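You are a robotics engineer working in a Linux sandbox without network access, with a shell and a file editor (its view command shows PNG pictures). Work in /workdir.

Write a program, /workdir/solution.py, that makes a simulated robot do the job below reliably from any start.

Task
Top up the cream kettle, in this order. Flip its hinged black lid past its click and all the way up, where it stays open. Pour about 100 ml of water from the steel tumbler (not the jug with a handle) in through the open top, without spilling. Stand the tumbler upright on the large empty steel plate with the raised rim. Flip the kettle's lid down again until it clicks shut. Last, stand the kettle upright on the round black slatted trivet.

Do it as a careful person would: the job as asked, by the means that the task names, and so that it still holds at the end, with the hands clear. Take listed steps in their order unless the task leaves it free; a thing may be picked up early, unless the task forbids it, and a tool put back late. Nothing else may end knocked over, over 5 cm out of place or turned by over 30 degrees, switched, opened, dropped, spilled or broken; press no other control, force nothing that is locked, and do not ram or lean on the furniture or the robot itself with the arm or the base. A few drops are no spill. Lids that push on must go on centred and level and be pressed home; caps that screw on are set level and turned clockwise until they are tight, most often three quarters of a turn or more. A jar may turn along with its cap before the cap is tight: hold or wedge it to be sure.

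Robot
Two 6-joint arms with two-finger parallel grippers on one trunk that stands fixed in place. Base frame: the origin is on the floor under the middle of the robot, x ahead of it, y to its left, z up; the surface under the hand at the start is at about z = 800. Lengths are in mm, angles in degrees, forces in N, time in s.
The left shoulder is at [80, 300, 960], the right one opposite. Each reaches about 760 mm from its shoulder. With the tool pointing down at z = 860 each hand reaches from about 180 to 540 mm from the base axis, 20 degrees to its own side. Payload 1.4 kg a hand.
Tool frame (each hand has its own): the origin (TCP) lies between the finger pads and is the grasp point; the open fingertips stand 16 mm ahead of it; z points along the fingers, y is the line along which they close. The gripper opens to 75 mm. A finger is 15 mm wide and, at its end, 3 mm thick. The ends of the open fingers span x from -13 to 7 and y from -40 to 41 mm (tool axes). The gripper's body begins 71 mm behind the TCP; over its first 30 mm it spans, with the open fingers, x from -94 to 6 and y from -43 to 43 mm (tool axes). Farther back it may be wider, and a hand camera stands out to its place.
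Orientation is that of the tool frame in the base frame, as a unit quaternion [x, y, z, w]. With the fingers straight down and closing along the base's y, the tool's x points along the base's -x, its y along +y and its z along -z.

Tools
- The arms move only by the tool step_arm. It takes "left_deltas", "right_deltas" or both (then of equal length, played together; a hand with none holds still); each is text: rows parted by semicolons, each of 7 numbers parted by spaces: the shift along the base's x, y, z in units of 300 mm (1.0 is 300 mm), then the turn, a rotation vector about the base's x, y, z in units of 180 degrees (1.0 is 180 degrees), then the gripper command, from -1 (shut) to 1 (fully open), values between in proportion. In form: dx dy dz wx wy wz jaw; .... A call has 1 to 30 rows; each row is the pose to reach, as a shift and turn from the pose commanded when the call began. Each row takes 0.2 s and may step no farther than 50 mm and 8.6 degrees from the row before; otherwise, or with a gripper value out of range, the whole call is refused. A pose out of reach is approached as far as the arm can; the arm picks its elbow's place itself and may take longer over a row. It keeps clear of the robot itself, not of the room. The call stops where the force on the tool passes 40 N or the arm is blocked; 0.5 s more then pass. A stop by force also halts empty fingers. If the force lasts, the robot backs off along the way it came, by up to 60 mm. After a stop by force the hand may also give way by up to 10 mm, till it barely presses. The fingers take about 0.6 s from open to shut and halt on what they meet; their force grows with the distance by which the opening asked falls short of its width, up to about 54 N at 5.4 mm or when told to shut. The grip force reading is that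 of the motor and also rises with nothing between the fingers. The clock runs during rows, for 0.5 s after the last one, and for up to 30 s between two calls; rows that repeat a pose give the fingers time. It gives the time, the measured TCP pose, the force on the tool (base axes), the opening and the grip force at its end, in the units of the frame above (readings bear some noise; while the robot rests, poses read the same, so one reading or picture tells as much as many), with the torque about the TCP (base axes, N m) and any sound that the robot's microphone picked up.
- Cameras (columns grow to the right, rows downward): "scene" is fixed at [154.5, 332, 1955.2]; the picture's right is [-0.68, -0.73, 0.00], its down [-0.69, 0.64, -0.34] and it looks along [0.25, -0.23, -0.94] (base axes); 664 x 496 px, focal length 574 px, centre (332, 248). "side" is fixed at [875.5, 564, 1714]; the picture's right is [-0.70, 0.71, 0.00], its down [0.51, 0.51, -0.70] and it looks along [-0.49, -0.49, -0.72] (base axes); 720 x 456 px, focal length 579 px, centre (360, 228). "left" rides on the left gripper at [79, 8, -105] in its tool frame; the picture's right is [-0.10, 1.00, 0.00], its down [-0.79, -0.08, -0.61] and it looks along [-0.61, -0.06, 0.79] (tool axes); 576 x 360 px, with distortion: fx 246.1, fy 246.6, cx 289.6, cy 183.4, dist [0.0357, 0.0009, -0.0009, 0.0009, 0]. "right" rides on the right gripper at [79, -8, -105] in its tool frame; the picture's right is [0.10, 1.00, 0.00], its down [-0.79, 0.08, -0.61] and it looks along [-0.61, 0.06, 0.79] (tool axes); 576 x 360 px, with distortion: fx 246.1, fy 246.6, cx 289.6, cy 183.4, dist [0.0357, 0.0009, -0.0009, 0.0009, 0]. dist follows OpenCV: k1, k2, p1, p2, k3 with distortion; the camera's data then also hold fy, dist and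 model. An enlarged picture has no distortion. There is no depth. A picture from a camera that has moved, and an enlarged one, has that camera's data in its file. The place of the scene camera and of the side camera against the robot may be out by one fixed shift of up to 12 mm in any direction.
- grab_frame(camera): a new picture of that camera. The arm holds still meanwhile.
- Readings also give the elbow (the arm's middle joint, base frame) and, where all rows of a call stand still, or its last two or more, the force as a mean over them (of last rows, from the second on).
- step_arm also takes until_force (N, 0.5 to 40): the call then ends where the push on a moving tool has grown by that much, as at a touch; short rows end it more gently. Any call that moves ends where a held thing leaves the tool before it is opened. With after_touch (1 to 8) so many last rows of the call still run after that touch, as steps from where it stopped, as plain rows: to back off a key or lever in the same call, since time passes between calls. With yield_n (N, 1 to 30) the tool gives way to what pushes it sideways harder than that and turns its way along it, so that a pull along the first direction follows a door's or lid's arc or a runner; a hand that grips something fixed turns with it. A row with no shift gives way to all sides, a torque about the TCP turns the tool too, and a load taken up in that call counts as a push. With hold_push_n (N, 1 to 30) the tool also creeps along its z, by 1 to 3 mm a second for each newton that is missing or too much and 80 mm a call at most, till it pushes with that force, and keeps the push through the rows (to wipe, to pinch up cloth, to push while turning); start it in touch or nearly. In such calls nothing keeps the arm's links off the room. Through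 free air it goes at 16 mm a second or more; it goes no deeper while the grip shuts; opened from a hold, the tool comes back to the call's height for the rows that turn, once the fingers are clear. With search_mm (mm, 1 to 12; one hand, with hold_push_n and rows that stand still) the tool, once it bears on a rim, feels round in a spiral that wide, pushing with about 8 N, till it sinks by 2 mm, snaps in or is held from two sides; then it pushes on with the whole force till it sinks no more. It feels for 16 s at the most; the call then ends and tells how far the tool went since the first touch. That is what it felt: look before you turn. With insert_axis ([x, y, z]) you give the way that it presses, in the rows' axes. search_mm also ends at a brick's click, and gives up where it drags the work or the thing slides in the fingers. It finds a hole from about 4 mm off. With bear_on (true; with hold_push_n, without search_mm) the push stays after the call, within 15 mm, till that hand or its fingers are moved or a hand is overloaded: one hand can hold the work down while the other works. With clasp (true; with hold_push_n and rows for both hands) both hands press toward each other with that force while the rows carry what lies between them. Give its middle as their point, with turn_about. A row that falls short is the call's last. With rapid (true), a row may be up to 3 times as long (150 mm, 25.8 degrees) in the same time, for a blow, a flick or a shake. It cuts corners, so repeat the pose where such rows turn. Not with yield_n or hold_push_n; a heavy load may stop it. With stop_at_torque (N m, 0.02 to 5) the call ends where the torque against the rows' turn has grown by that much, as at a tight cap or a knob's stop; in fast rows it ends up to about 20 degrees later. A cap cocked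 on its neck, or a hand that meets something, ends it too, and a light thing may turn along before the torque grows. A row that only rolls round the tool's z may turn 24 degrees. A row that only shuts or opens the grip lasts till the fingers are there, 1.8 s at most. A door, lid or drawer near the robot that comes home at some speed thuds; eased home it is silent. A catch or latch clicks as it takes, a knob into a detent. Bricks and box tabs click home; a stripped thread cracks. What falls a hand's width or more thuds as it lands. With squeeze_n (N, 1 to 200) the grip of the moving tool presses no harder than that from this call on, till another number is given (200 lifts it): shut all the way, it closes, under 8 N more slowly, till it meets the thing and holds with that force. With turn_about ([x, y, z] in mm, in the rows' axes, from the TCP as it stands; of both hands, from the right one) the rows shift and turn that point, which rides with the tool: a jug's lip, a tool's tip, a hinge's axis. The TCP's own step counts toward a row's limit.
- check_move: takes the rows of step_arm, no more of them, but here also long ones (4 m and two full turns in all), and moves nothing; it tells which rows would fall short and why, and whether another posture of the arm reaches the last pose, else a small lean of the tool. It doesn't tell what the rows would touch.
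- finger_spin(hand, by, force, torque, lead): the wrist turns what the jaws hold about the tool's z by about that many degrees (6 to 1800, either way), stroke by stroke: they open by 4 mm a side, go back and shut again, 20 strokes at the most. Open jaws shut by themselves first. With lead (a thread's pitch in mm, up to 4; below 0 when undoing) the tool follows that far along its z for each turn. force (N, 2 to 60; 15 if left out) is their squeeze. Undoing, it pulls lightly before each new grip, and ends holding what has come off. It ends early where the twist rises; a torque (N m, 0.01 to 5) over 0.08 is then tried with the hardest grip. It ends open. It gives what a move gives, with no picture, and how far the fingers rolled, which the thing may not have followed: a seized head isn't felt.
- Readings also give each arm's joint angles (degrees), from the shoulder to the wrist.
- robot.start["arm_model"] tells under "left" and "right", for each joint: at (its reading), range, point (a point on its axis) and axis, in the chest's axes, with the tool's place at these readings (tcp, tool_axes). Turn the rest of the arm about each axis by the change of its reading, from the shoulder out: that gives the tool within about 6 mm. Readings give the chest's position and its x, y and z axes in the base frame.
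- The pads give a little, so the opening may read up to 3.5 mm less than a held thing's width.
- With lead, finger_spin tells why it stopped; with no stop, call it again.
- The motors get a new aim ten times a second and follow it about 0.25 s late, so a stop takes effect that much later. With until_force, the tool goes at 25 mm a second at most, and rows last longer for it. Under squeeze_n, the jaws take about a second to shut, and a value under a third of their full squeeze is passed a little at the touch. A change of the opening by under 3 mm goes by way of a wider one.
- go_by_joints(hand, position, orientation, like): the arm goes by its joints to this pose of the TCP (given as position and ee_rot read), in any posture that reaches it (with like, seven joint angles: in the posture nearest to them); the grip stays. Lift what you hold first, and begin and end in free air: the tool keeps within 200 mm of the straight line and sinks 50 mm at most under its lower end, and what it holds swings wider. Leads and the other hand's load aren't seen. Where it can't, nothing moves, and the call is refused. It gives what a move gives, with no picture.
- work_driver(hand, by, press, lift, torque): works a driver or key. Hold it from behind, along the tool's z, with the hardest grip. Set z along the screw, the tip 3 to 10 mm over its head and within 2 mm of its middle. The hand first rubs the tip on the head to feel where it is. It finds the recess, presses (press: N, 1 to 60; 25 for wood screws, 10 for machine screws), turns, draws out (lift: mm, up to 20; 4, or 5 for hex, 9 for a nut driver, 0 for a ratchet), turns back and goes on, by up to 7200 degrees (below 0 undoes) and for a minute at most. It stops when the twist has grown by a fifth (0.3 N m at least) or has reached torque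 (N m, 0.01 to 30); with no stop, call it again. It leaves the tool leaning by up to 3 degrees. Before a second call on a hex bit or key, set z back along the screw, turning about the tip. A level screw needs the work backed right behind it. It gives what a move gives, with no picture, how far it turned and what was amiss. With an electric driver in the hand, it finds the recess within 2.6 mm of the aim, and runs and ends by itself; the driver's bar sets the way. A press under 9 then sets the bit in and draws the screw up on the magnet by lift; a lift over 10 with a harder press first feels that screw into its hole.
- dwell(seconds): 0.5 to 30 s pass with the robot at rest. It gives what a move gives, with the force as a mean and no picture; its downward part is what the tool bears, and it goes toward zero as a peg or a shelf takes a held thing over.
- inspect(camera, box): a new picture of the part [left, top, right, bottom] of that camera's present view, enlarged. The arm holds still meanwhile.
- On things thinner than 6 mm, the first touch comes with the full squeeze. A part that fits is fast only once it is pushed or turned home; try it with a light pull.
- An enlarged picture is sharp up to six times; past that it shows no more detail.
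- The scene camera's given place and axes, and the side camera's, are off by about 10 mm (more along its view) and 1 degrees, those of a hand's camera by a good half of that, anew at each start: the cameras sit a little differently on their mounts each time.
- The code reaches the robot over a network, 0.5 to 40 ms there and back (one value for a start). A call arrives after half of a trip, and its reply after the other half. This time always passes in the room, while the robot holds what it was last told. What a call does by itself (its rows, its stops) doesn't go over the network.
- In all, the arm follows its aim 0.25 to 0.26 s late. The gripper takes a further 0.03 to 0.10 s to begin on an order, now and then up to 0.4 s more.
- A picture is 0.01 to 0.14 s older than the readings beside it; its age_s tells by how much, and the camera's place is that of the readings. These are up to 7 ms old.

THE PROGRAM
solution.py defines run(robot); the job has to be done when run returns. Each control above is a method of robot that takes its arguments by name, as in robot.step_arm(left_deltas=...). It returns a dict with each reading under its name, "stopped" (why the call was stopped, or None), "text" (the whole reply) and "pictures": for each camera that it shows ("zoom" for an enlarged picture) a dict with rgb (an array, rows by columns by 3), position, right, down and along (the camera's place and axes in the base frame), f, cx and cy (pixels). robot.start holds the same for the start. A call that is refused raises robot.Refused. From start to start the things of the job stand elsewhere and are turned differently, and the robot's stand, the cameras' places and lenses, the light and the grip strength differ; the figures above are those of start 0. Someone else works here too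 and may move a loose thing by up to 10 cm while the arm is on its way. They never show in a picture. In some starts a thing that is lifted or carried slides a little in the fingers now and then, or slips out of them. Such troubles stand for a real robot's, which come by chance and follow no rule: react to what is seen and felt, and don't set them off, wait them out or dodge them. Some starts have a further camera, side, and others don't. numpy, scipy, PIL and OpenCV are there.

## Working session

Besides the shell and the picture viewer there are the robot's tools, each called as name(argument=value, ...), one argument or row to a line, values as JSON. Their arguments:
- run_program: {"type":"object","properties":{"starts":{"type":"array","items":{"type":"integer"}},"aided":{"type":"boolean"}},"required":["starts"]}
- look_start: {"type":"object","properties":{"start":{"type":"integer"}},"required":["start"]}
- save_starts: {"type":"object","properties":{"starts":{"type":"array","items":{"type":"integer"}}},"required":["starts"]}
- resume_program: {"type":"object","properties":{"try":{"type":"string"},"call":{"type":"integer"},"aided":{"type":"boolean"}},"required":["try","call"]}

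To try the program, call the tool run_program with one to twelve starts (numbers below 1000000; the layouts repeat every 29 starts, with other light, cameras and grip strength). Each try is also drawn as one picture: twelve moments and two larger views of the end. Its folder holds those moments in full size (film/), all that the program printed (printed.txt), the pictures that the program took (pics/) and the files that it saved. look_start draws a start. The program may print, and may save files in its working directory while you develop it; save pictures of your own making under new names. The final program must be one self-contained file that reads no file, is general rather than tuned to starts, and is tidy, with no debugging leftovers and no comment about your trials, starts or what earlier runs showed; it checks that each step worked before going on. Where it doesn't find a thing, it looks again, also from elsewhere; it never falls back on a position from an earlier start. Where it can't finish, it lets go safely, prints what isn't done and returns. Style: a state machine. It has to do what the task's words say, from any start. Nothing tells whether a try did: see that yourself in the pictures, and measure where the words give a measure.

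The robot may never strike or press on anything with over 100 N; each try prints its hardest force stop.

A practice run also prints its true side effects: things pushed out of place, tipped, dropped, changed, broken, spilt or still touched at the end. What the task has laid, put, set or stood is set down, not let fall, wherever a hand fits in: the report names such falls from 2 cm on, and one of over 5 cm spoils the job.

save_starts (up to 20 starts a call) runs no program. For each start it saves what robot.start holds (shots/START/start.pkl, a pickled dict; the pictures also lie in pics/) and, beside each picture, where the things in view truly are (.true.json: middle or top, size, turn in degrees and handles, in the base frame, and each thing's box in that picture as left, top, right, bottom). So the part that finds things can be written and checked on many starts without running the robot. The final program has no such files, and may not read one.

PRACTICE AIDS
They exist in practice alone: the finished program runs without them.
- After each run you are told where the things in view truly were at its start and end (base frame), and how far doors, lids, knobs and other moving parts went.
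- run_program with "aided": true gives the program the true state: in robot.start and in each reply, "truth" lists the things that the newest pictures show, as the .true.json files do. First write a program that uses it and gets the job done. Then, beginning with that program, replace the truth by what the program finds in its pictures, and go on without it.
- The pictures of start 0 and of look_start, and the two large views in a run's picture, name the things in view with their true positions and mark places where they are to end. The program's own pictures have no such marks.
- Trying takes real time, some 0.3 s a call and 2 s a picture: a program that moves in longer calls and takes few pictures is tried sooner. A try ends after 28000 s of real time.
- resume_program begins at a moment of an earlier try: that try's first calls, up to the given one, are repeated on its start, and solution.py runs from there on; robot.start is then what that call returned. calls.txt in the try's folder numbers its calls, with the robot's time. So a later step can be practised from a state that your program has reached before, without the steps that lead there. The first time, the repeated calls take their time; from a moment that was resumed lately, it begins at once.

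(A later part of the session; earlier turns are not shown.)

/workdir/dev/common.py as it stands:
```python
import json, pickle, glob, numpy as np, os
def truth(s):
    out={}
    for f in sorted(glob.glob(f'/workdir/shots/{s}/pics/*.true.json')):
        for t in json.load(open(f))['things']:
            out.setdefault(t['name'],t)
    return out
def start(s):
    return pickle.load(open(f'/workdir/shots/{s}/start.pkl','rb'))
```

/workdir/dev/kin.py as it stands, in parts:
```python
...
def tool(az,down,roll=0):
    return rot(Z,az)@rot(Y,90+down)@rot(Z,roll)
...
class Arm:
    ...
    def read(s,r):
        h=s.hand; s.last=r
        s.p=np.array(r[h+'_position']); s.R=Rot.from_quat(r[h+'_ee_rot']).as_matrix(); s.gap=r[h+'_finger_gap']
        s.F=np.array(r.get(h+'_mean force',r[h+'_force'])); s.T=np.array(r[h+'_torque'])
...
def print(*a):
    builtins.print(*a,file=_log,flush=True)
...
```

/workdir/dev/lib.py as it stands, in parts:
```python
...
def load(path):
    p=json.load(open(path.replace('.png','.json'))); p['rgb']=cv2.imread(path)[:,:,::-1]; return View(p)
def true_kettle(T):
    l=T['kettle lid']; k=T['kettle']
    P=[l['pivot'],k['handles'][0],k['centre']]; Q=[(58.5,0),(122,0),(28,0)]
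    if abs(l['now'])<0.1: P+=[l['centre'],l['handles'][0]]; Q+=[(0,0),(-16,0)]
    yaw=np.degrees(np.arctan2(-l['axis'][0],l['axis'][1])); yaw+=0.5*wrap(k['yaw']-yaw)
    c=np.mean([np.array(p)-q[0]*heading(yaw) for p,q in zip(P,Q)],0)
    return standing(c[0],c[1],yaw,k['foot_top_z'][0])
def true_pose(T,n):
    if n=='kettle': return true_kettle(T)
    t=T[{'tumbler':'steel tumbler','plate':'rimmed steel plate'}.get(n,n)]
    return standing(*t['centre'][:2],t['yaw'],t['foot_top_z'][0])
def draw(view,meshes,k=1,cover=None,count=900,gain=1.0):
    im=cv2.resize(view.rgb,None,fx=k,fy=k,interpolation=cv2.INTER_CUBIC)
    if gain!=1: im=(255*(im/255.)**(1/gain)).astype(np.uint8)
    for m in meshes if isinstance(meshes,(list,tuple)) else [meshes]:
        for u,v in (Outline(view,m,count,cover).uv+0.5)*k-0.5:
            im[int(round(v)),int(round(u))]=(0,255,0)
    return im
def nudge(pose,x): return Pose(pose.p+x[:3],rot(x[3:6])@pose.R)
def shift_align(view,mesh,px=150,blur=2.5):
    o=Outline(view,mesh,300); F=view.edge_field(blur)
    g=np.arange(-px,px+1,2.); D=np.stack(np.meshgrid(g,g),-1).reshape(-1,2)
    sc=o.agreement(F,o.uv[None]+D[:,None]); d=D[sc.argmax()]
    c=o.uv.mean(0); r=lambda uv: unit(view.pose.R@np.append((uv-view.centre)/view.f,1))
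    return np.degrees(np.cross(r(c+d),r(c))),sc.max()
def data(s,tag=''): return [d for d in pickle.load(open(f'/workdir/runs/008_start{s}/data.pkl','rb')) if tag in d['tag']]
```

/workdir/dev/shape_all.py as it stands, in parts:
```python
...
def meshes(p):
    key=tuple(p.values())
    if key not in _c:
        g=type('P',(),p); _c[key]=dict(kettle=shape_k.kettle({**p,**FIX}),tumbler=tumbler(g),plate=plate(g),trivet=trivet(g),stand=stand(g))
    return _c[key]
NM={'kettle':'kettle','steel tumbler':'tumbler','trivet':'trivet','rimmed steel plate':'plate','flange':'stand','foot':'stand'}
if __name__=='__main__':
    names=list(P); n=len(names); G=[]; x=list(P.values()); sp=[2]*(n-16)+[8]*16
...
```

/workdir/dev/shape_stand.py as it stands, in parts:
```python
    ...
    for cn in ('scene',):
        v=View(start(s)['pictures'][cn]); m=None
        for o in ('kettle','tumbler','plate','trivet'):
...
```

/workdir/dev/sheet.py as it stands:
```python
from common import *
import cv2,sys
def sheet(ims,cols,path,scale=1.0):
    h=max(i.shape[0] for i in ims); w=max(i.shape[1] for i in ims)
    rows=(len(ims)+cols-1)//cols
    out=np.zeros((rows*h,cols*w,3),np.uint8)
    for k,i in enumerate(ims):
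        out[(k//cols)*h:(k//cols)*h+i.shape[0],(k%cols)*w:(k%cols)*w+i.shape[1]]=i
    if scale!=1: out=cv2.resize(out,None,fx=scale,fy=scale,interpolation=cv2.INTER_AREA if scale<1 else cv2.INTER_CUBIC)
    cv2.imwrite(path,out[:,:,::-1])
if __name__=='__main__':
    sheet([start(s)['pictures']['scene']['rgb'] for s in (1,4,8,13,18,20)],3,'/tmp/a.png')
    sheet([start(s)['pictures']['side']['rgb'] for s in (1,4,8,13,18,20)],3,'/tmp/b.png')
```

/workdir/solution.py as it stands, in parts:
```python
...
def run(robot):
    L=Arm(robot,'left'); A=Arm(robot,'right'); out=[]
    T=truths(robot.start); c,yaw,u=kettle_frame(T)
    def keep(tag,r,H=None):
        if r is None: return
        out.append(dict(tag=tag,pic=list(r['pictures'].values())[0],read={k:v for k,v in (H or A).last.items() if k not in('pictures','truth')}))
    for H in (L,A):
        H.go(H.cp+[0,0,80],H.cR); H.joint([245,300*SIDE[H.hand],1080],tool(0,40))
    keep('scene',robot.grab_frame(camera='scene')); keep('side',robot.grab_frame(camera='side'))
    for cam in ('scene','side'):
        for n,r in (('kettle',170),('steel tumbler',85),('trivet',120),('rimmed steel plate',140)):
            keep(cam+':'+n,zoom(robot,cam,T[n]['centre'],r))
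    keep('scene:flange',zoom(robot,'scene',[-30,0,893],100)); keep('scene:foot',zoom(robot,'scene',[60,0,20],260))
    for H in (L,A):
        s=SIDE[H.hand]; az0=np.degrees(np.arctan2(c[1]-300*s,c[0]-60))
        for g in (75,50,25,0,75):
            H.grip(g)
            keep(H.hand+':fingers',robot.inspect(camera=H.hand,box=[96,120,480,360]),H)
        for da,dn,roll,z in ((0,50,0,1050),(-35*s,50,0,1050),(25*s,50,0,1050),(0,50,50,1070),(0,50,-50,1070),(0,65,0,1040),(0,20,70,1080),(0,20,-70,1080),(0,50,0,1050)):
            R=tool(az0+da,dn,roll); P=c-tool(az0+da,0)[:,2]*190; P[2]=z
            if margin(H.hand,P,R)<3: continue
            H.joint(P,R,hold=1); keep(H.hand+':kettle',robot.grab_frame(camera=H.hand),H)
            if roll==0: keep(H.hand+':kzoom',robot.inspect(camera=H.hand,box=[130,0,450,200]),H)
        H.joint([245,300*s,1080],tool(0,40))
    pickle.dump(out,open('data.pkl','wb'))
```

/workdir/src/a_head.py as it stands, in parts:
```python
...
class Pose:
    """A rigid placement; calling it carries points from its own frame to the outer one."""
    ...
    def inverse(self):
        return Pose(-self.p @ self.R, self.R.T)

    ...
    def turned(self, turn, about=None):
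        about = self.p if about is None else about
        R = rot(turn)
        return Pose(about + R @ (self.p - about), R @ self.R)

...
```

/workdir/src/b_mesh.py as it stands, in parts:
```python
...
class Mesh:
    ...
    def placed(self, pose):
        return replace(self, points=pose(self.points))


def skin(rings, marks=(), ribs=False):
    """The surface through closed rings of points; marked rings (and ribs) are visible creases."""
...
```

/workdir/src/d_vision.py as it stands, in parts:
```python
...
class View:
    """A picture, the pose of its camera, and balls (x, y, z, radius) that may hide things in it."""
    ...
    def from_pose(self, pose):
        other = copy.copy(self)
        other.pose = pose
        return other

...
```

View /tmp/a.png

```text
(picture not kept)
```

```bash
cd /workdir/dev; cat > shape_f.py <<'EOF'
from lib import *
ZS=[16,12,0,-15,-30,-50,-66]
F0=np.array([(-1,5,0,2),(-6,6,0,3.5),(-15,6,0,6),(-30,6,1,11),(-46,6,2,17),(-72,6,3,25),(-94,6,4,27)],float)
def fingers(F,gap):
    R=np.array([[(x0,gap/2+y0,z),(x0,gap/2+y1,z),(x1,gap/2+y1,z),(x1,gap/2+y0,z)] for (x0,x1,y0,y1),z in zip(F,ZS)])
    R=np.concatenate([0*R[:1]+R[0].mean(0),R])
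    return skin(R)+skin(R[:,::-1]*(1,-1,1))
COVER=box((-95,-75,-100),(7,75,-56))
def toolview(p,r,h):
    v=View(p); tool=Pose(r[h+'_position'],Rotation.from_quat(r[h+'_ee_rot']).as_matrix())
    return v.from_pose(tool.inverse()@v.pose),r[h+'_finger_gap']
if __name__=='__main__':
    G=[[toolview(d['pic'],d['read'],h) for d in data(s,h+':fingers')[:3]] for s in(4,9,22,38) for h in('left','right')]
    G2=[[toolview(start(s)['pictures'][h],start(s),h)] for s in range(40) for h in('left','right')]
    F=F0.copy(); C=[np.r_[0,0,0,shift_align(g[0][0],fingers(F,75),10,2)[0]] for g in G]; sp=[3.5]*3+[.35]*3
    sub=lambda g,F,c:[(v.from_pose(nudge(v.pose,c)),fingers(F,gap),COVER) for v,gap in g]
    x=np.r_[F.ravel(),np.zeros(48)]; pr=x.copy()
    scene=lambda x:sum([sub(g,x[:28].reshape(7,4),x[28+6*i:]) for i,g in enumerate(G)],[])
    x,sc=fit(scene,x,[2,.5,.5,1]*7+sp*8,(6,5,4,3,2,1.5,1,.7,.5),pr)
    F=x[:28].reshape(7,4); np.set_printoptions(precision=2); print(F.round(1).tolist(),'\n',x[28:].reshape(8,6),sc)
    C=[fit(lambda c:sub(g,F,c),np.zeros(6),sp,(6,4,3,2,1.5,1)) for g in G2]; sc=np.array([c[1][0] for c in C]); C=np.array([c[0] for c in C])
    print(np.percentile(sc,[0,10,50,100]),np.median(C,0),C.std(0))
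    pickle.dump((F,x[28:].reshape(8,6)),open('fingers.pkl','wb'))
    S=scene(x); sheet([draw(*S[i][:2],cover=COVER,gain=1.5) for i in (0,6,17)],3,'/tmp/a.png')
EOF
python3 shape_f.py; cat > hand_err.py <<'EOF'
from lib import *
import shape_all as A, shape_f as B
P,_=pickle.load(open('shape.pkl','rb')); M=A.meshes(P); F,C=pickle.load(open('fingers.pkl','rb'))
i=0; ims=[]; out=[]
for s in (4,9,22,38):
    T=truth(s); K=M['kettle'].placed(true_kettle(T)); m=K
    for o in ('tumbler','plate','trivet'): m=m+M[o].placed(true_pose(T,o))
    for h in ('left','right'):
        for d in data(s,h+':kettle'):
            r=d['read']; v,gap=B.toolview(d['pic'],r,h); mount=nudge(v.pose,C[i]); tool=Pose(r[h+'_position'],Rotation.from_quat(r[h+'_ee_rot']).as_matrix())
            cover=B.fingers(F,gap)+B.COVER
            w,_=shift_align(v.from_pose(tool@mount),K,30,1.5); x0=np.r_[tool.turned(w,(tool@mount).p).p-tool.p,w]
            def scene(x,m=m):
                t=nudge(tool,x); return [(v.from_pose(t@mount),m,cover.placed(t))]
            x,sc=fit(lambda x:scene(x,K),x0,[6]*3+[3]*3,(10,8,6,4,3,2),np.zeros(6),count=600)
            x,sc=fit(scene,x,[6]*3+[3]*3,(4,3,2,1.5,1.5),np.zeros(6),count=2000)
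            print(s,h[0],np.delete(r[h+'_joint angles'],2).round(),x,sc*100) if s in(9,22) else None
            out.append((s,h,r[h+'_joint angles'],tool.p,tool.R,x,sc[0]))
        i+=1
pickle.dump(out,open('hand_err.pkl','wb'))
EOF
python3 hand_err.py
```

```text
[[-3.9, 5.6, 0.2, 2.7], [-8.4, 6.2, 0.1, 3.4], [-18.6, 5.9, 0.2, 5.5], [-32.5, 6.6, 1.2, 8.5], [-46.2, 6.3, 2.1, 15.3], [-72.0, 6.1, 3.0, 23.8], [-94.0, 5.0, 4.0, 24.8]] 
 [[  2.43   1.17  -0.16   0.04  -0.08  -0.41]
 [ -9.87  -3.72  12.91  -0.6   -0.26  -0.18]
 [  0.09   1.67  -4.82   0.41   0.34   0.08]
 [ 10.72  -4.06  -4.7   -0.2   -0.27  -0.02]
 [  1.46   3.37   4.66  -0.23  -0.27   0.05]
 [ -6.08  -4.79  -1.84   0.02  -0.39   0.05]
 [ -7.39   0.72  15.88   0.15   0.32   0.13]
 [ 12.66   0.76 -13.78  -0.02   0.19   0.17]] [0.84 0.89 0.91 0.98 0.95 0.89 0.84 0.86 0.89 0.9  0.9  0.92 0.93 0.89 0.9  0.95 0.87 0.92 0.95 0.9  0.88 0.88 0.89 0.89]
[0.28 0.61 0.73 0.9 ] [ 0.66  0.54  0.32 -0.03 -0.11 -0.03] [4.91 3.2  6.01 0.25 0.15 0.12]
9 l [38. -4. 99. 45. 90.  0.] [ 0.4  7.  -7.6  5.8  1.8  1. ] [64.4]
9 l [ 16.  19.  70.  67.  57. -51.] [-1.   2.  -5.2  5.1  2.9 -0.7] [62.1]
9 l [ 57.   9.  84.  56. 116.  36.] [ 1.7  6.6 -8.8  5.6 -0.2  1.7] [51.9]
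9 l [ 46.  -4.  97.  48.  95. -44.] [-1.   5.9 -6.6  6.4  1.5  1.3] [66.]
9 l [32. -5. 98. 48. 86. 45.] [ 3.1  1.8 -8.2  5.3  3.6  1.6] [52.]
9 l [38. 10. 81. 64. 90.  0.] [ 2.2  8.8 -4.6  5.3  2.1  0. ] [57.5]
9 l [ 49. -25. 133.   2.  99. -66.] [  3.2   4.  -12.5   6.3   1.9   3. ] [64.7]
9 l [ 28. -25. 134.   2.  80.  66.] [  9.1   2.9 -18.4   3.2   2.2   1.2] [50.]
9 l [38. -3. 98. 45. 90.  0.] [ 1.6  6.4 -7.7  5.7  2.   1. ] [63.8]
9 r [ 29. -16. 109.  48.  90.   0.] [-2.6 -5.3 -4.1 -1.8  2.1  2.2] [61.5]
9 r [  2.   6.  85.  66.  56. -55.] [-1.   2.9 -5.2  0.7  1.2  1.7] [62.5]
9 r [ 52.  -3.  96.  58. 118.  40.] [-1.4 -6.7 -3.2 -3.   2.8  1.9] [62.7]
9 r [ 21. -17. 107.  51.  85.  43.] [-5.4 -4.3 -5.5 -1.2  2.1  2.8] [69.3]
9 r [ 37. -17. 107.  50.  95. -43.] [ 0.7 -1.4 -2.3 -2.2  2.6  1.6] [65.8]
9 r [29. -3. 95. 63. 90. -1.] [-2.7 -6.6 -2.1 -1.1  2.2  3.1] [75.2]
9 r [ 15. -40. 140.  11.  77.  65.] [-1.3 -2.5 -9.3 -1.9  1.8  2.5] [68.6]
9 r [ 43. -40. 140.  10. 103. -65.] [ 2.8 -3.6 -5.7 -3.7  1.2  1.8] [64.]
9 r [ 29. -16. 109.  47.  90.  -0.] [-3.4 -2.2 -3.7 -2.1  2.   2.1] [59.8]
22 l [29.  0. 95. 46. 90.  0.] [ -6.8 -12.6  17.6  -1.8  -5.7   1.9] [62.]
22 l [  7.  23.  65.  68.  58. -50.] [ 2.3 -0.5 11.7  0.8 -5.5 -0.7] [65.3]
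22 l [ 47.  13.  80.  56. 115.  35.] [ -0.5 -17.8  12.9  -3.7  -4.5   0.6] [57.6]
22 l [ 36.  -1.  94.  48.  94. -45.] [-13.7 -13.8  15.4  -3.1  -5.8   1.6] [66.6]
22 l [23. -1. 94. 48. 86. 45.] [-7.2 -8.8 19.4 -1.6 -5.7  1.5] [63.2]
22 l [29. 14. 76. 65. 90.  0.] [ -5.7 -13.1  13.8  -1.6  -5.5   2.1] [64.6]
22 l [ 38. -21. 131.   1.  98. -67.] [-8.4 -3.1 17.2 -4.7 -4.1 -1.4] [49.5]
22 l [ 19. -21. 131.  -0.  81.  66.] [ 1.9 -1.9 14.5 -2.6 -7.4  0.2] [51.8]
22 l [29.  0. 95. 45. 90.  0.] [ -7.  -13.5  18.3  -1.8  -5.6   2. ] [64.5]
22 r [32.  4. 91. 45. 90.  0.] [-2.5 -4.7 -2.1 -1.7  3.8 -1.6] [49.3]
22 r [ 11.  27.  59.  69.  58. -49.] [-3.4 -4.1 -0.2 -1.1  3.  -1.8] [47.]
22 r [ 49.  17.  75.  57. 115.  34.] [  5.6 -11.5  -5.3  -2.    3.    0.2] [53.6]
22 r [26.  3. 90. 48. 87. 45.] [ 2.8 -1.3 -7.8 -1.3  2.9 -0.6] [58.2]
22 r [ 38.   3.  90.  48.  94. -45.] [ 2.7 -5.6 -5.6 -2.   3.3 -0.8] [53.8]
22 r [32. 18. 70. 66. 90. -0.] [-6.6 -2.3  2.6 -1.8  3.6 -1.8] [52.1]
22 r [ 23. -16. 128.  -1.  82.  66.] [-1.1 -0.1 -8.  -1.2  3.5 -1.3] [43.8]
22 r [ 41. -16. 128.  -1.  98. -66.] [ 5.  -5.1 -7.7 -2.6  2.9 -1.2] [49.9]
22 r [32.  4. 91. 44. 90. -0.] [-1.7 -3.9 -4.4 -1.8  2.6 -0.4] [47.3]
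```

View /tmp/a.png

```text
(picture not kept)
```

```bash
cd /workdir && ls -la . src dev runs && cat src/a_head.py src/b_mesh.py src/d_vision.py
```

```text
.:
total 40
drwxr-xr-x  8 agent agent 4096 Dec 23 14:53 .
drwxr-xr-x 22 root  root  4096 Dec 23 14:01 ..
drwxr-xr-x  2 agent agent 4096 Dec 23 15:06 dev
drwxr-xr-x  2 agent agent 4096 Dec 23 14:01 pics
drwxr-xr-x 13 agent agent 4096 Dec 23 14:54 runs
drwxr-xr-x 42 agent agent 4096 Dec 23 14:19 shots
-rw-r--r--  1 agent agent 7142 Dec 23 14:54 solution.py
drwxr-xr-x  2 agent agent 4096 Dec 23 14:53 src
drwxr-xr-x  3 agent agent 4096 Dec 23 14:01 start0

dev:
total 92
drwxr-xr-x 2 agent agent  4096 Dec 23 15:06 .
drwxr-xr-x 8 agent agent  4096 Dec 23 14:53 ..
-rw-r--r-- 1 agent agent   323 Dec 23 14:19 common.py
-rwxr-xr-x 1 agent agent    61 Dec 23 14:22 exp.sh
-rw-r--r-- 1 agent agent   795 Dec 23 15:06 fingers.pkl
-rw-r--r-- 1 agent agent 23832 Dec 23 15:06 hand_err.pkl
-rw-r--r-- 1 agent agent  1229 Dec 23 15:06 hand_err.py
-rw-r--r-- 1 agent agent  5498 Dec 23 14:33 kin.py
-rw-r--r-- 1 agent agent  1966 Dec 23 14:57 lib.py
-rw-r--r-- 1 agent agent  2093 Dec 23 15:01 shape.pkl
-rw-r--r-- 1 agent agent  3021 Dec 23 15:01 shape_all.py
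-rw-r--r-- 1 agent agent  1734 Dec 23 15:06 shape_f.py
-rw-r--r-- 1 agent agent  2391 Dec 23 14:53 shape_k.py
-rw-r--r-- 1 agent agent  1598 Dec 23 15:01 shape_stand.py
-rw-r--r-- 1 agent agent   694 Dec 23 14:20 sheet.py
-rw-r--r-- 1 agent agent   391 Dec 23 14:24 view.py
-rw-r--r-- 1 agent agent  1165 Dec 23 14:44 vis0.py

runs:
total 52
drwxr-xr-x 13 agent agent 4096 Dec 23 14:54 .
drwxr-xr-x  8 agent agent 4096 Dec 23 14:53 ..
drwxr-xr-x  4 agent agent 4096 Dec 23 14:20 003_start13
drwxr-xr-x  4 agent agent 4096 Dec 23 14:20 003_start20
drwxr-xr-x  4 agent agent 4096 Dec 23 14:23 004_start13
drwxr-xr-x  4 agent agent 4096 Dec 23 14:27 005_start0
drwxr-xr-x  4 agent agent 4096 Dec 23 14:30 006_start14
drwxr-xr-x  4 agent agent 4096 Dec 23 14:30 006_start5
drwxr-xr-x  4 agent agent 4096 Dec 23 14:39 007_start3
drwxr-xr-x  4 agent agent 4096 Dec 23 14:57 008_start22
drwxr-xr-x  4 agent agent 4096 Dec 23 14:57 008_start38
drwxr-xr-x  4 agent agent 4096 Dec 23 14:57 008_start4
drwxr-xr-x  4 agent agent 4096 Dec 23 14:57 008_start9

src:
total 28
drwxr-xr-x 2 agent agent 4096 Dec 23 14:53 .
drwxr-xr-x 8 agent agent 4096 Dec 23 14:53 ..
-rw-r--r-- 1 agent agent 2413 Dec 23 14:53 a_head.py
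-rw-r--r-- 1 agent agent 2894 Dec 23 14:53 b_mesh.py
-rw-r--r-- 1 agent agent 9001 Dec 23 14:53 d_vision.py
"""Top up the kettle: open its lid, pour from the tumbler, put the tumbler on the plate,
shut the lid and stand the kettle on the trivet.

Things are found by fitting the outlines of their shapes to edges in the pictures. Moves are
planned on the arm's joints against those shapes. Lengths are in mm, angles in degrees.
"""
import copy
from dataclasses import dataclass, replace
from itertools import product

import cv2
import numpy as np
from scipy import ndimage
from scipy.spatial.transform import Rotation

X, Y, Z = np.eye(3)
COUNTER = 800.0


class Trouble(Exception):
    """A step did not work out."""


# ---------------------------------------------------------------- geometry

def rot(vector):
    return Rotation.from_rotvec(np.asarray(vector, float), degrees=True).as_matrix()


def turn_of(matrix):
    return Rotation.from_matrix(matrix).as_rotvec(degrees=True)


def heading(angle):
    return np.array([np.cos(np.radians(angle)), np.sin(np.radians(angle)), 0.0])


def bearing(vector):
    return np.degrees(np.arctan2(vector[1], vector[0]))


def wrap(angle):
    return (angle + 180.0) % 360.0 - 180.0


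def length(vector):
    return np.linalg.norm(vector, axis=-1)


def unit(vector):
    return vector / np.maximum(length(vector), 1e-9)[..., None]


class Pose:
    """A rigid placement; calling it carries points from its own frame to the outer one."""

    def __init__(self, p=(0.0, 0.0, 0.0), R=np.eye(3)):
        self.p, self.R = np.array(p, float), R

    def __call__(self, points):
        return np.asarray(points, float) @ self.R.T + self.p

    def __matmul__(self, other):
        return Pose(self(other.p), self.R @ other.R)

    def inverse(self):
        return Pose(-self.p @ self.R, self.R.T)

    def shifted(self, shift):
        return Pose(self.p + shift, self.R)

    def turned(self, turn, about=None):
        about = self.p if about is None else about
        R = rot(turn)
        return Pose(about + R @ (self.p - about), R @ self.R)

    def toward(self, other, share):
        return Pose(self.p + share * (other.p - self.p),
                    rot(share * turn_of(other.R @ self.R.T)) @ self.R)

    @property
    def yaw(self):
        return bearing(self.R[:, 0])

    @property
    def tilt(self):
        return np.degrees(np.arccos(np.clip(self.R[2, 2], -1.0, 1.0)))


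def standing(x, y, yaw=0.0, z=COUNTER):
    return Pose((x, y, z), rot(yaw * Z))


# ---------------------------------------------------------------- meshes

@dataclass
class Mesh:
    """Quads, and for each edge its two ends, its two quads and whether it always shows."""
    points: np.ndarray
    quads: np.ndarray
    ends: np.ndarray
    sides: np.ndarray
    marked: np.ndarray

    def __add__(self, other):
        n, f = len(self.points), len(self.quads)
        return Mesh(np.vstack([self.points, other.points]), np.vstack([self.quads, other.quads + n]),
                    np.vstack([self.ends, other.ends + n]), np.vstack([self.sides, other.sides + f]),
                    np.concatenate([self.marked, other.marked]))

    def placed(self, pose):
        return replace(self, points=pose(self.points))


def skin(rings, marks=(), ribs=False):
    """The surface through closed rings of points; marked rings (and ribs) are visible creases."""
    n, m = rings.shape[:2]
    point = np.arange(n * m).reshape(n, m)
    beside = np.roll(point, -1, 1)
    quad = point[:-1]
    padded = np.vstack([quad[:1], quad, quad[-1:]])

    def table(*columns):
        return np.stack(columns, -1).reshape(-1, len(columns))

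    return Mesh(rings.reshape(-1, 3).astype(float), table(point[:-1], beside[:-1], beside[1:], point[1:]),
                np.vstack([table(point, beside), table(point[:-1], point[1:])]),
                np.vstack([table(padded[:-1], padded[1:]), table(quad, np.roll(quad, 1, 1))]),
                np.concatenate([np.repeat(np.isin(np.arange(n), marks), m), np.full(quad.size, ribs)]))


def circles(profile, count=48):
    """Level rings from (radius, height) pairs."""
    r, z = np.array(profile, float).T[:, :, None]
    a = np.arange(count) * 2 * np.pi / count
    return np.stack([r * np.cos(a), r * np.sin(a), z + 0 * a], -1)


def tube(path, radius):
    """Rings round a path of (x, z) pairs in the plane y = 0."""
    path = np.insert(np.array(path, float), 1, 0.0, 1)
    across = np.cross(unit(np.gradient(path, axis=0)), Y)
    a = np.arange(16)[:, None] * np.pi / 8
    return path[:, None] + radius * (np.cos(a) * across[:, None] + np.sin(a) * Y)


def rounded(path):
    """A path with its corners cut smooth."""
    path = np.array(path, float)
    for _ in range(2):
        cuts = np.stack([0.75 * path[:-1] + 0.25 * path[1:], 0.25 * path[:-1] + 0.75 * path[1:]], 1)
        path = np.vstack([path[:1], cuts.reshape(-1, 2)[1:-1], path[-1:]])
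    return path


def prism(outline, low, high):
    """An upright block on a convex outline of (x, y) pairs."""
    outline = np.array(outline, float)
    middle = 0 * outline + outline.mean(0)
    levels = ((middle, low), (outline, low), (outline, high), (middle, high))
    return skin(np.array([np.insert(xy, 2, z, 1) for xy, z in levels]), (1, 2))


def box(low, high):
    return prism([(low[0], low[1]), (high[0], low[1]), (high[0], high[1]), (low[0], high[1])], low[2], high[2])


# ---------------------------------------------------------------- outlines in pictures

class View:
    """A picture, the pose of its camera, and balls (x, y, z, radius) that may hide things in it."""

    def __init__(self, picture, balls=()):
        axes = np.array([picture["right"], picture["down"], picture["along"]], float).T
        self.pose = Pose(picture["position"], Rotation.from_matrix(axes).as_matrix())
        self.f = np.array([picture["f"], picture.get("fy", picture["f"])], float)
        self.centre = np.array([picture["cx"], picture["cy"]], float) - 0.5
        self.balls = np.reshape(balls, (-1, 4))
        self.rgb = np.ascontiguousarray(picture["rgb"], np.uint8)
        if "dist" in picture:
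            lens = np.array([[self.f[0], 0, self.centre[0]], [0, self.f[1], self.centre[1]], [0, 0, 1]])
            self.rgb = cv2.undistort(self.rgb, lens, np.array(picture["dist"], float))
        self.size = np.array(self.rgb.shape[1::-1])
        self.tone = cv2.GaussianBlur(np.sqrt(self.rgb.astype(np.float32) + 4), (0, 0), 0.8)
        self.slope = np.dstack([cv2.Sobel(self.tone, -1, 1, 0, scale=0.125),
                                cv2.Sobel(self.tone, -1, 0, 1, scale=0.125)])
        self.grain = 0.06 + 2.5 * float(np.median(np.abs(self.slope[::4, ::4])))

    def from_pose(self, pose):
        other = copy.copy(self)
        other.pose = pose
        return other

    def depth(self, points):
        return (points - self.pose.p) @ self.pose.R[:, 2]

    def scale(self, point):
        """Pixels to the millimetre at a point."""
        return self.f[0] / np.maximum(self.depth(point), 30.0)

    def project(self, points):
        local = (points - self.pose.p) @ self.pose.R
        return local[..., :2] / np.maximum(local[..., 2:], 5.0) * self.f + self.centre

    def shows(self, points, border=4):
        uv = self.project(points)
        return np.all((uv > border) & (uv < self.size - 1 - border), -1) & (self.depth(points) > 20)

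    def edge_field(self, blur):
        """Edge strength times cos and sin of twice the edge's direction: clutter averages to zero."""
        gx, gy = self.slope[..., :3], self.slope[..., 3:]
        power = (gx * gx + gy * gy).mean(2, keepdims=True)
        field = np.dstack([(gx * gx - gy * gy).mean(2), (2 * gx * gy).mean(2)]) / (power + self.grain ** 2)
        return cv2.GaussianBlur(field, (0, 0), blur)


def sample(image, uv):
    """Values of an image at a two-dimensional array of pixel places; zero outside it."""
    return cv2.remap(image, np.clip(uv, -99, 9999).astype(np.float32), None, cv2.INTER_LINEAR)


def behind_balls(points, eye, balls):
    """Which points a ball hides from the eye."""
    rays, far = unit(points - eye), length(points - eye)
    centres = balls[:, :3] - eye
    along = rays @ centres.T
    crossed = length(centres) ** 2 - along ** 2 < balls[:, 3] ** 2
    return np.any(crossed & (along > balls[:, 3]) & (along < far[:, None] + balls[:, 3]), 1)


def cross2(a, b):
    return a[..., 0] * b[..., 1] - a[..., 1] * b[..., 0]


class Outline:
    """Evenly spread points on the visible silhouettes and creases of a mesh."""

    def __init__(self, view, mesh, count=400, cover=None):
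        whole = mesh if cover is None else mesh + cover
        uv, depth = view.project(whole.points), view.depth(whole.points)
        corner = uv[whole.quads]
        front = cross2(corner[:, 2] - corner[:, 0], corner[:, 3] - corner[:, 1]) < 0
        ends = mesh.ends[mesh.marked | (front[mesh.sides[:, 0]] != front[mesh.sides[:, 1]])]
        ends = ends[depth[ends].min(1) > 20]
        spans = length(np.diff(np.clip(uv[ends], -view.size, 2 * view.size), axis=1)[:, 0])
        total = np.concatenate([[0.0], np.cumsum(spans)])
        places = (np.arange(count if total[-1] > 0 else 0) + 0.5) * total[-1] / count
        edge = np.searchsorted(total, places) - 1
        self.ends, self.share = ends[edge], ((places - total[edge]) / spans[edge])[:, None]
        points = self.on(mesh)
        keep = view.shows(points) & ~behind_balls(points, view.pose.p, view.balls)
        keep[keep] = ~self._covered(view, points[keep], whole.quads, uv, depth)
        self.ends, self.share = self.ends[keep], self.share[keep]
        self.points = points[keep]
        self.uv = view.project(self.points)
        self.tangent = unit(uv[self.ends[:, 1]] - uv[self.ends[:, 0]])
        self.normal = self.tangent[:, ::-1] * (1, -1)

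    def __len__(self):
        return len(self.ends)

    def on(self, mesh):
        """The same points on another placement of the mesh."""
        return (1 - self.share) * mesh.points[self.ends[:, 0]] + self.share * mesh.points[self.ends[:, 1]]

    @staticmethod
    def _covered(view, points, quads, uv, depth):
        faces = np.vstack([quads[:, :3], quads[:, (0, 2, 3)]])
        faces = faces[depth[faces].min(1) > 5]
        low, high, at = uv[faces].min(1), uv[faces].max(1), view.project(points)
        i, j = np.nonzero((at[:, :1] >= low[:, 0]) & (at[:, :1] <= high[:, 0])
                          & (at[:, 1:] >= low[:, 1]) & (at[:, 1:] <= high[:, 1]))
        spokes = uv[faces[j]] - at[i, None]
        areas = cross2(np.roll(spokes, -1, 1), np.roll(spokes, -2, 1))
        inside = np.all(areas > 0, 1) | np.all(areas < 0, 1)
        i, j, areas = i[inside], j[inside], areas[inside]
        surface = areas.sum(1) / (areas / depth[faces[j]]).sum(1)
        return np.isin(np.arange(len(points)), i[surface < view.depth(points)[i] - 1.5])

    def agreement(self, field, uv):
        """Mean edge support for each set of pixel places of these points."""
        nx, ny = self.normal.T
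        wanted = np.stack([nx * nx - ny * ny, 2 * nx * ny], -1).astype(np.float32)
        return np.einsum("cpk,pk->c", sample(field, uv), wanted) / len(self)

    def match(self, view, reach):
        """For each point the offset in pixels to the likeliest edge across it, and its strength."""
        steps = np.arange(-int(2 * reach) - 2, int(2 * reach) + 3)
        line = self.uv[:, None] + steps[:, None] * self.normal[:, None]
        slope = np.mean([sample(view.slope, line + k * self.tangent[:, None]) for k in (-1.5, 0, 1.5)], 0)
        slope = slope.reshape(len(self), len(steps), 2, 3)
        across = np.sqrt((np.einsum("psdc,pd->psc", slope, self.normal) ** 2).mean(2))
        along = np.sqrt((np.einsum("psdc,pd->psc", slope, self.tangent) ** 2).mean(2))
        before, here, after = across[:, :-2], across[:, 1:-1], across[:, 2:]
        clean = np.maximum(here - 1.5 * along[:, 1:-1], 0) * ((here >= before) & (here > after))
        strength = clean ** 2 / (clean ** 2 + view.grain ** 2)
        merit = strength * clean ** 0.3 * np.exp(-0.5 * (steps[1:-1] / reach) ** 2)
        best = np.arange(len(self)), merit.argmax(1)
        nudge = 0.5 * (after - before)[best] / np.maximum((2 * here - before - after)[best], 1e-6)
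        return steps[1:-1][best[1]] + np.clip(nudge, -0.5, 0.5), strength[best]


def fit(scene, start, spread, reaches, prior=None, count=400):
    """Fit parameters so that outlines lie on edges.

    scene(parameters) lists (view, mesh, cover) triples; prior and spread tell what is known
    beforehand; reaches are the search widths of the rounds, in mm. Gives the parameters and for
    each triple the share of its outline that lies on an edge.
    """
    x, spread = np.array(start, float), np.array(spread, float)
    prior = x.copy() if prior is None else np.array(prior, float)
    for reach in reaches:
        terms = scene(x)
        nudged = [scene(x + 0.01 * step) for step in np.eye(len(x))]
        rows, misses, trust, widths, owner = [], [], [], [], []
        for k, (view, mesh, cover) in enumerate(terms):
            line = Outline(view, mesh, count, cover)
            if len(line) < 8:
                continue
            width = max(reach * float(np.median(view.scale(line.points))), 1.2)
            miss, strength = line.match(view, width)
            moved = np.array([n[k][0].project(line.on(n[k][1])) - line.uv for n in nudged])
            rows.append((moved * line.normal).sum(2).T / 0.01)
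            misses.append(miss)
            trust.append(strength)
            widths.append(np.full(len(line), width))
            owner.append(np.full(len(line), k))
        if not rows:
            return x, np.zeros(len(terms))
        rows, misses, trust, widths, owner = map(np.concatenate, (rows, misses, trust, widths, owner))
        step = np.zeros(len(x))
        for slack in (1.0, 0.7, 0.5, 0.4, 0.3, 0.3):
            weight = trust / (1 + ((misses - rows @ step) / (slack * widths)) ** 2) / widths ** 2
            step = np.linalg.solve((rows.T * weight) @ rows + np.diag(spread ** -2.0),
                                   rows.T @ (weight * misses) + (prior - x) / spread ** 2)
        x = x + step
    hits = trust * (np.abs(misses - rows @ step) < widths)
    return x, np.array([hits[owner == k].sum() / max((owner == k).sum(), 1) for k in range(len(terms))])
```

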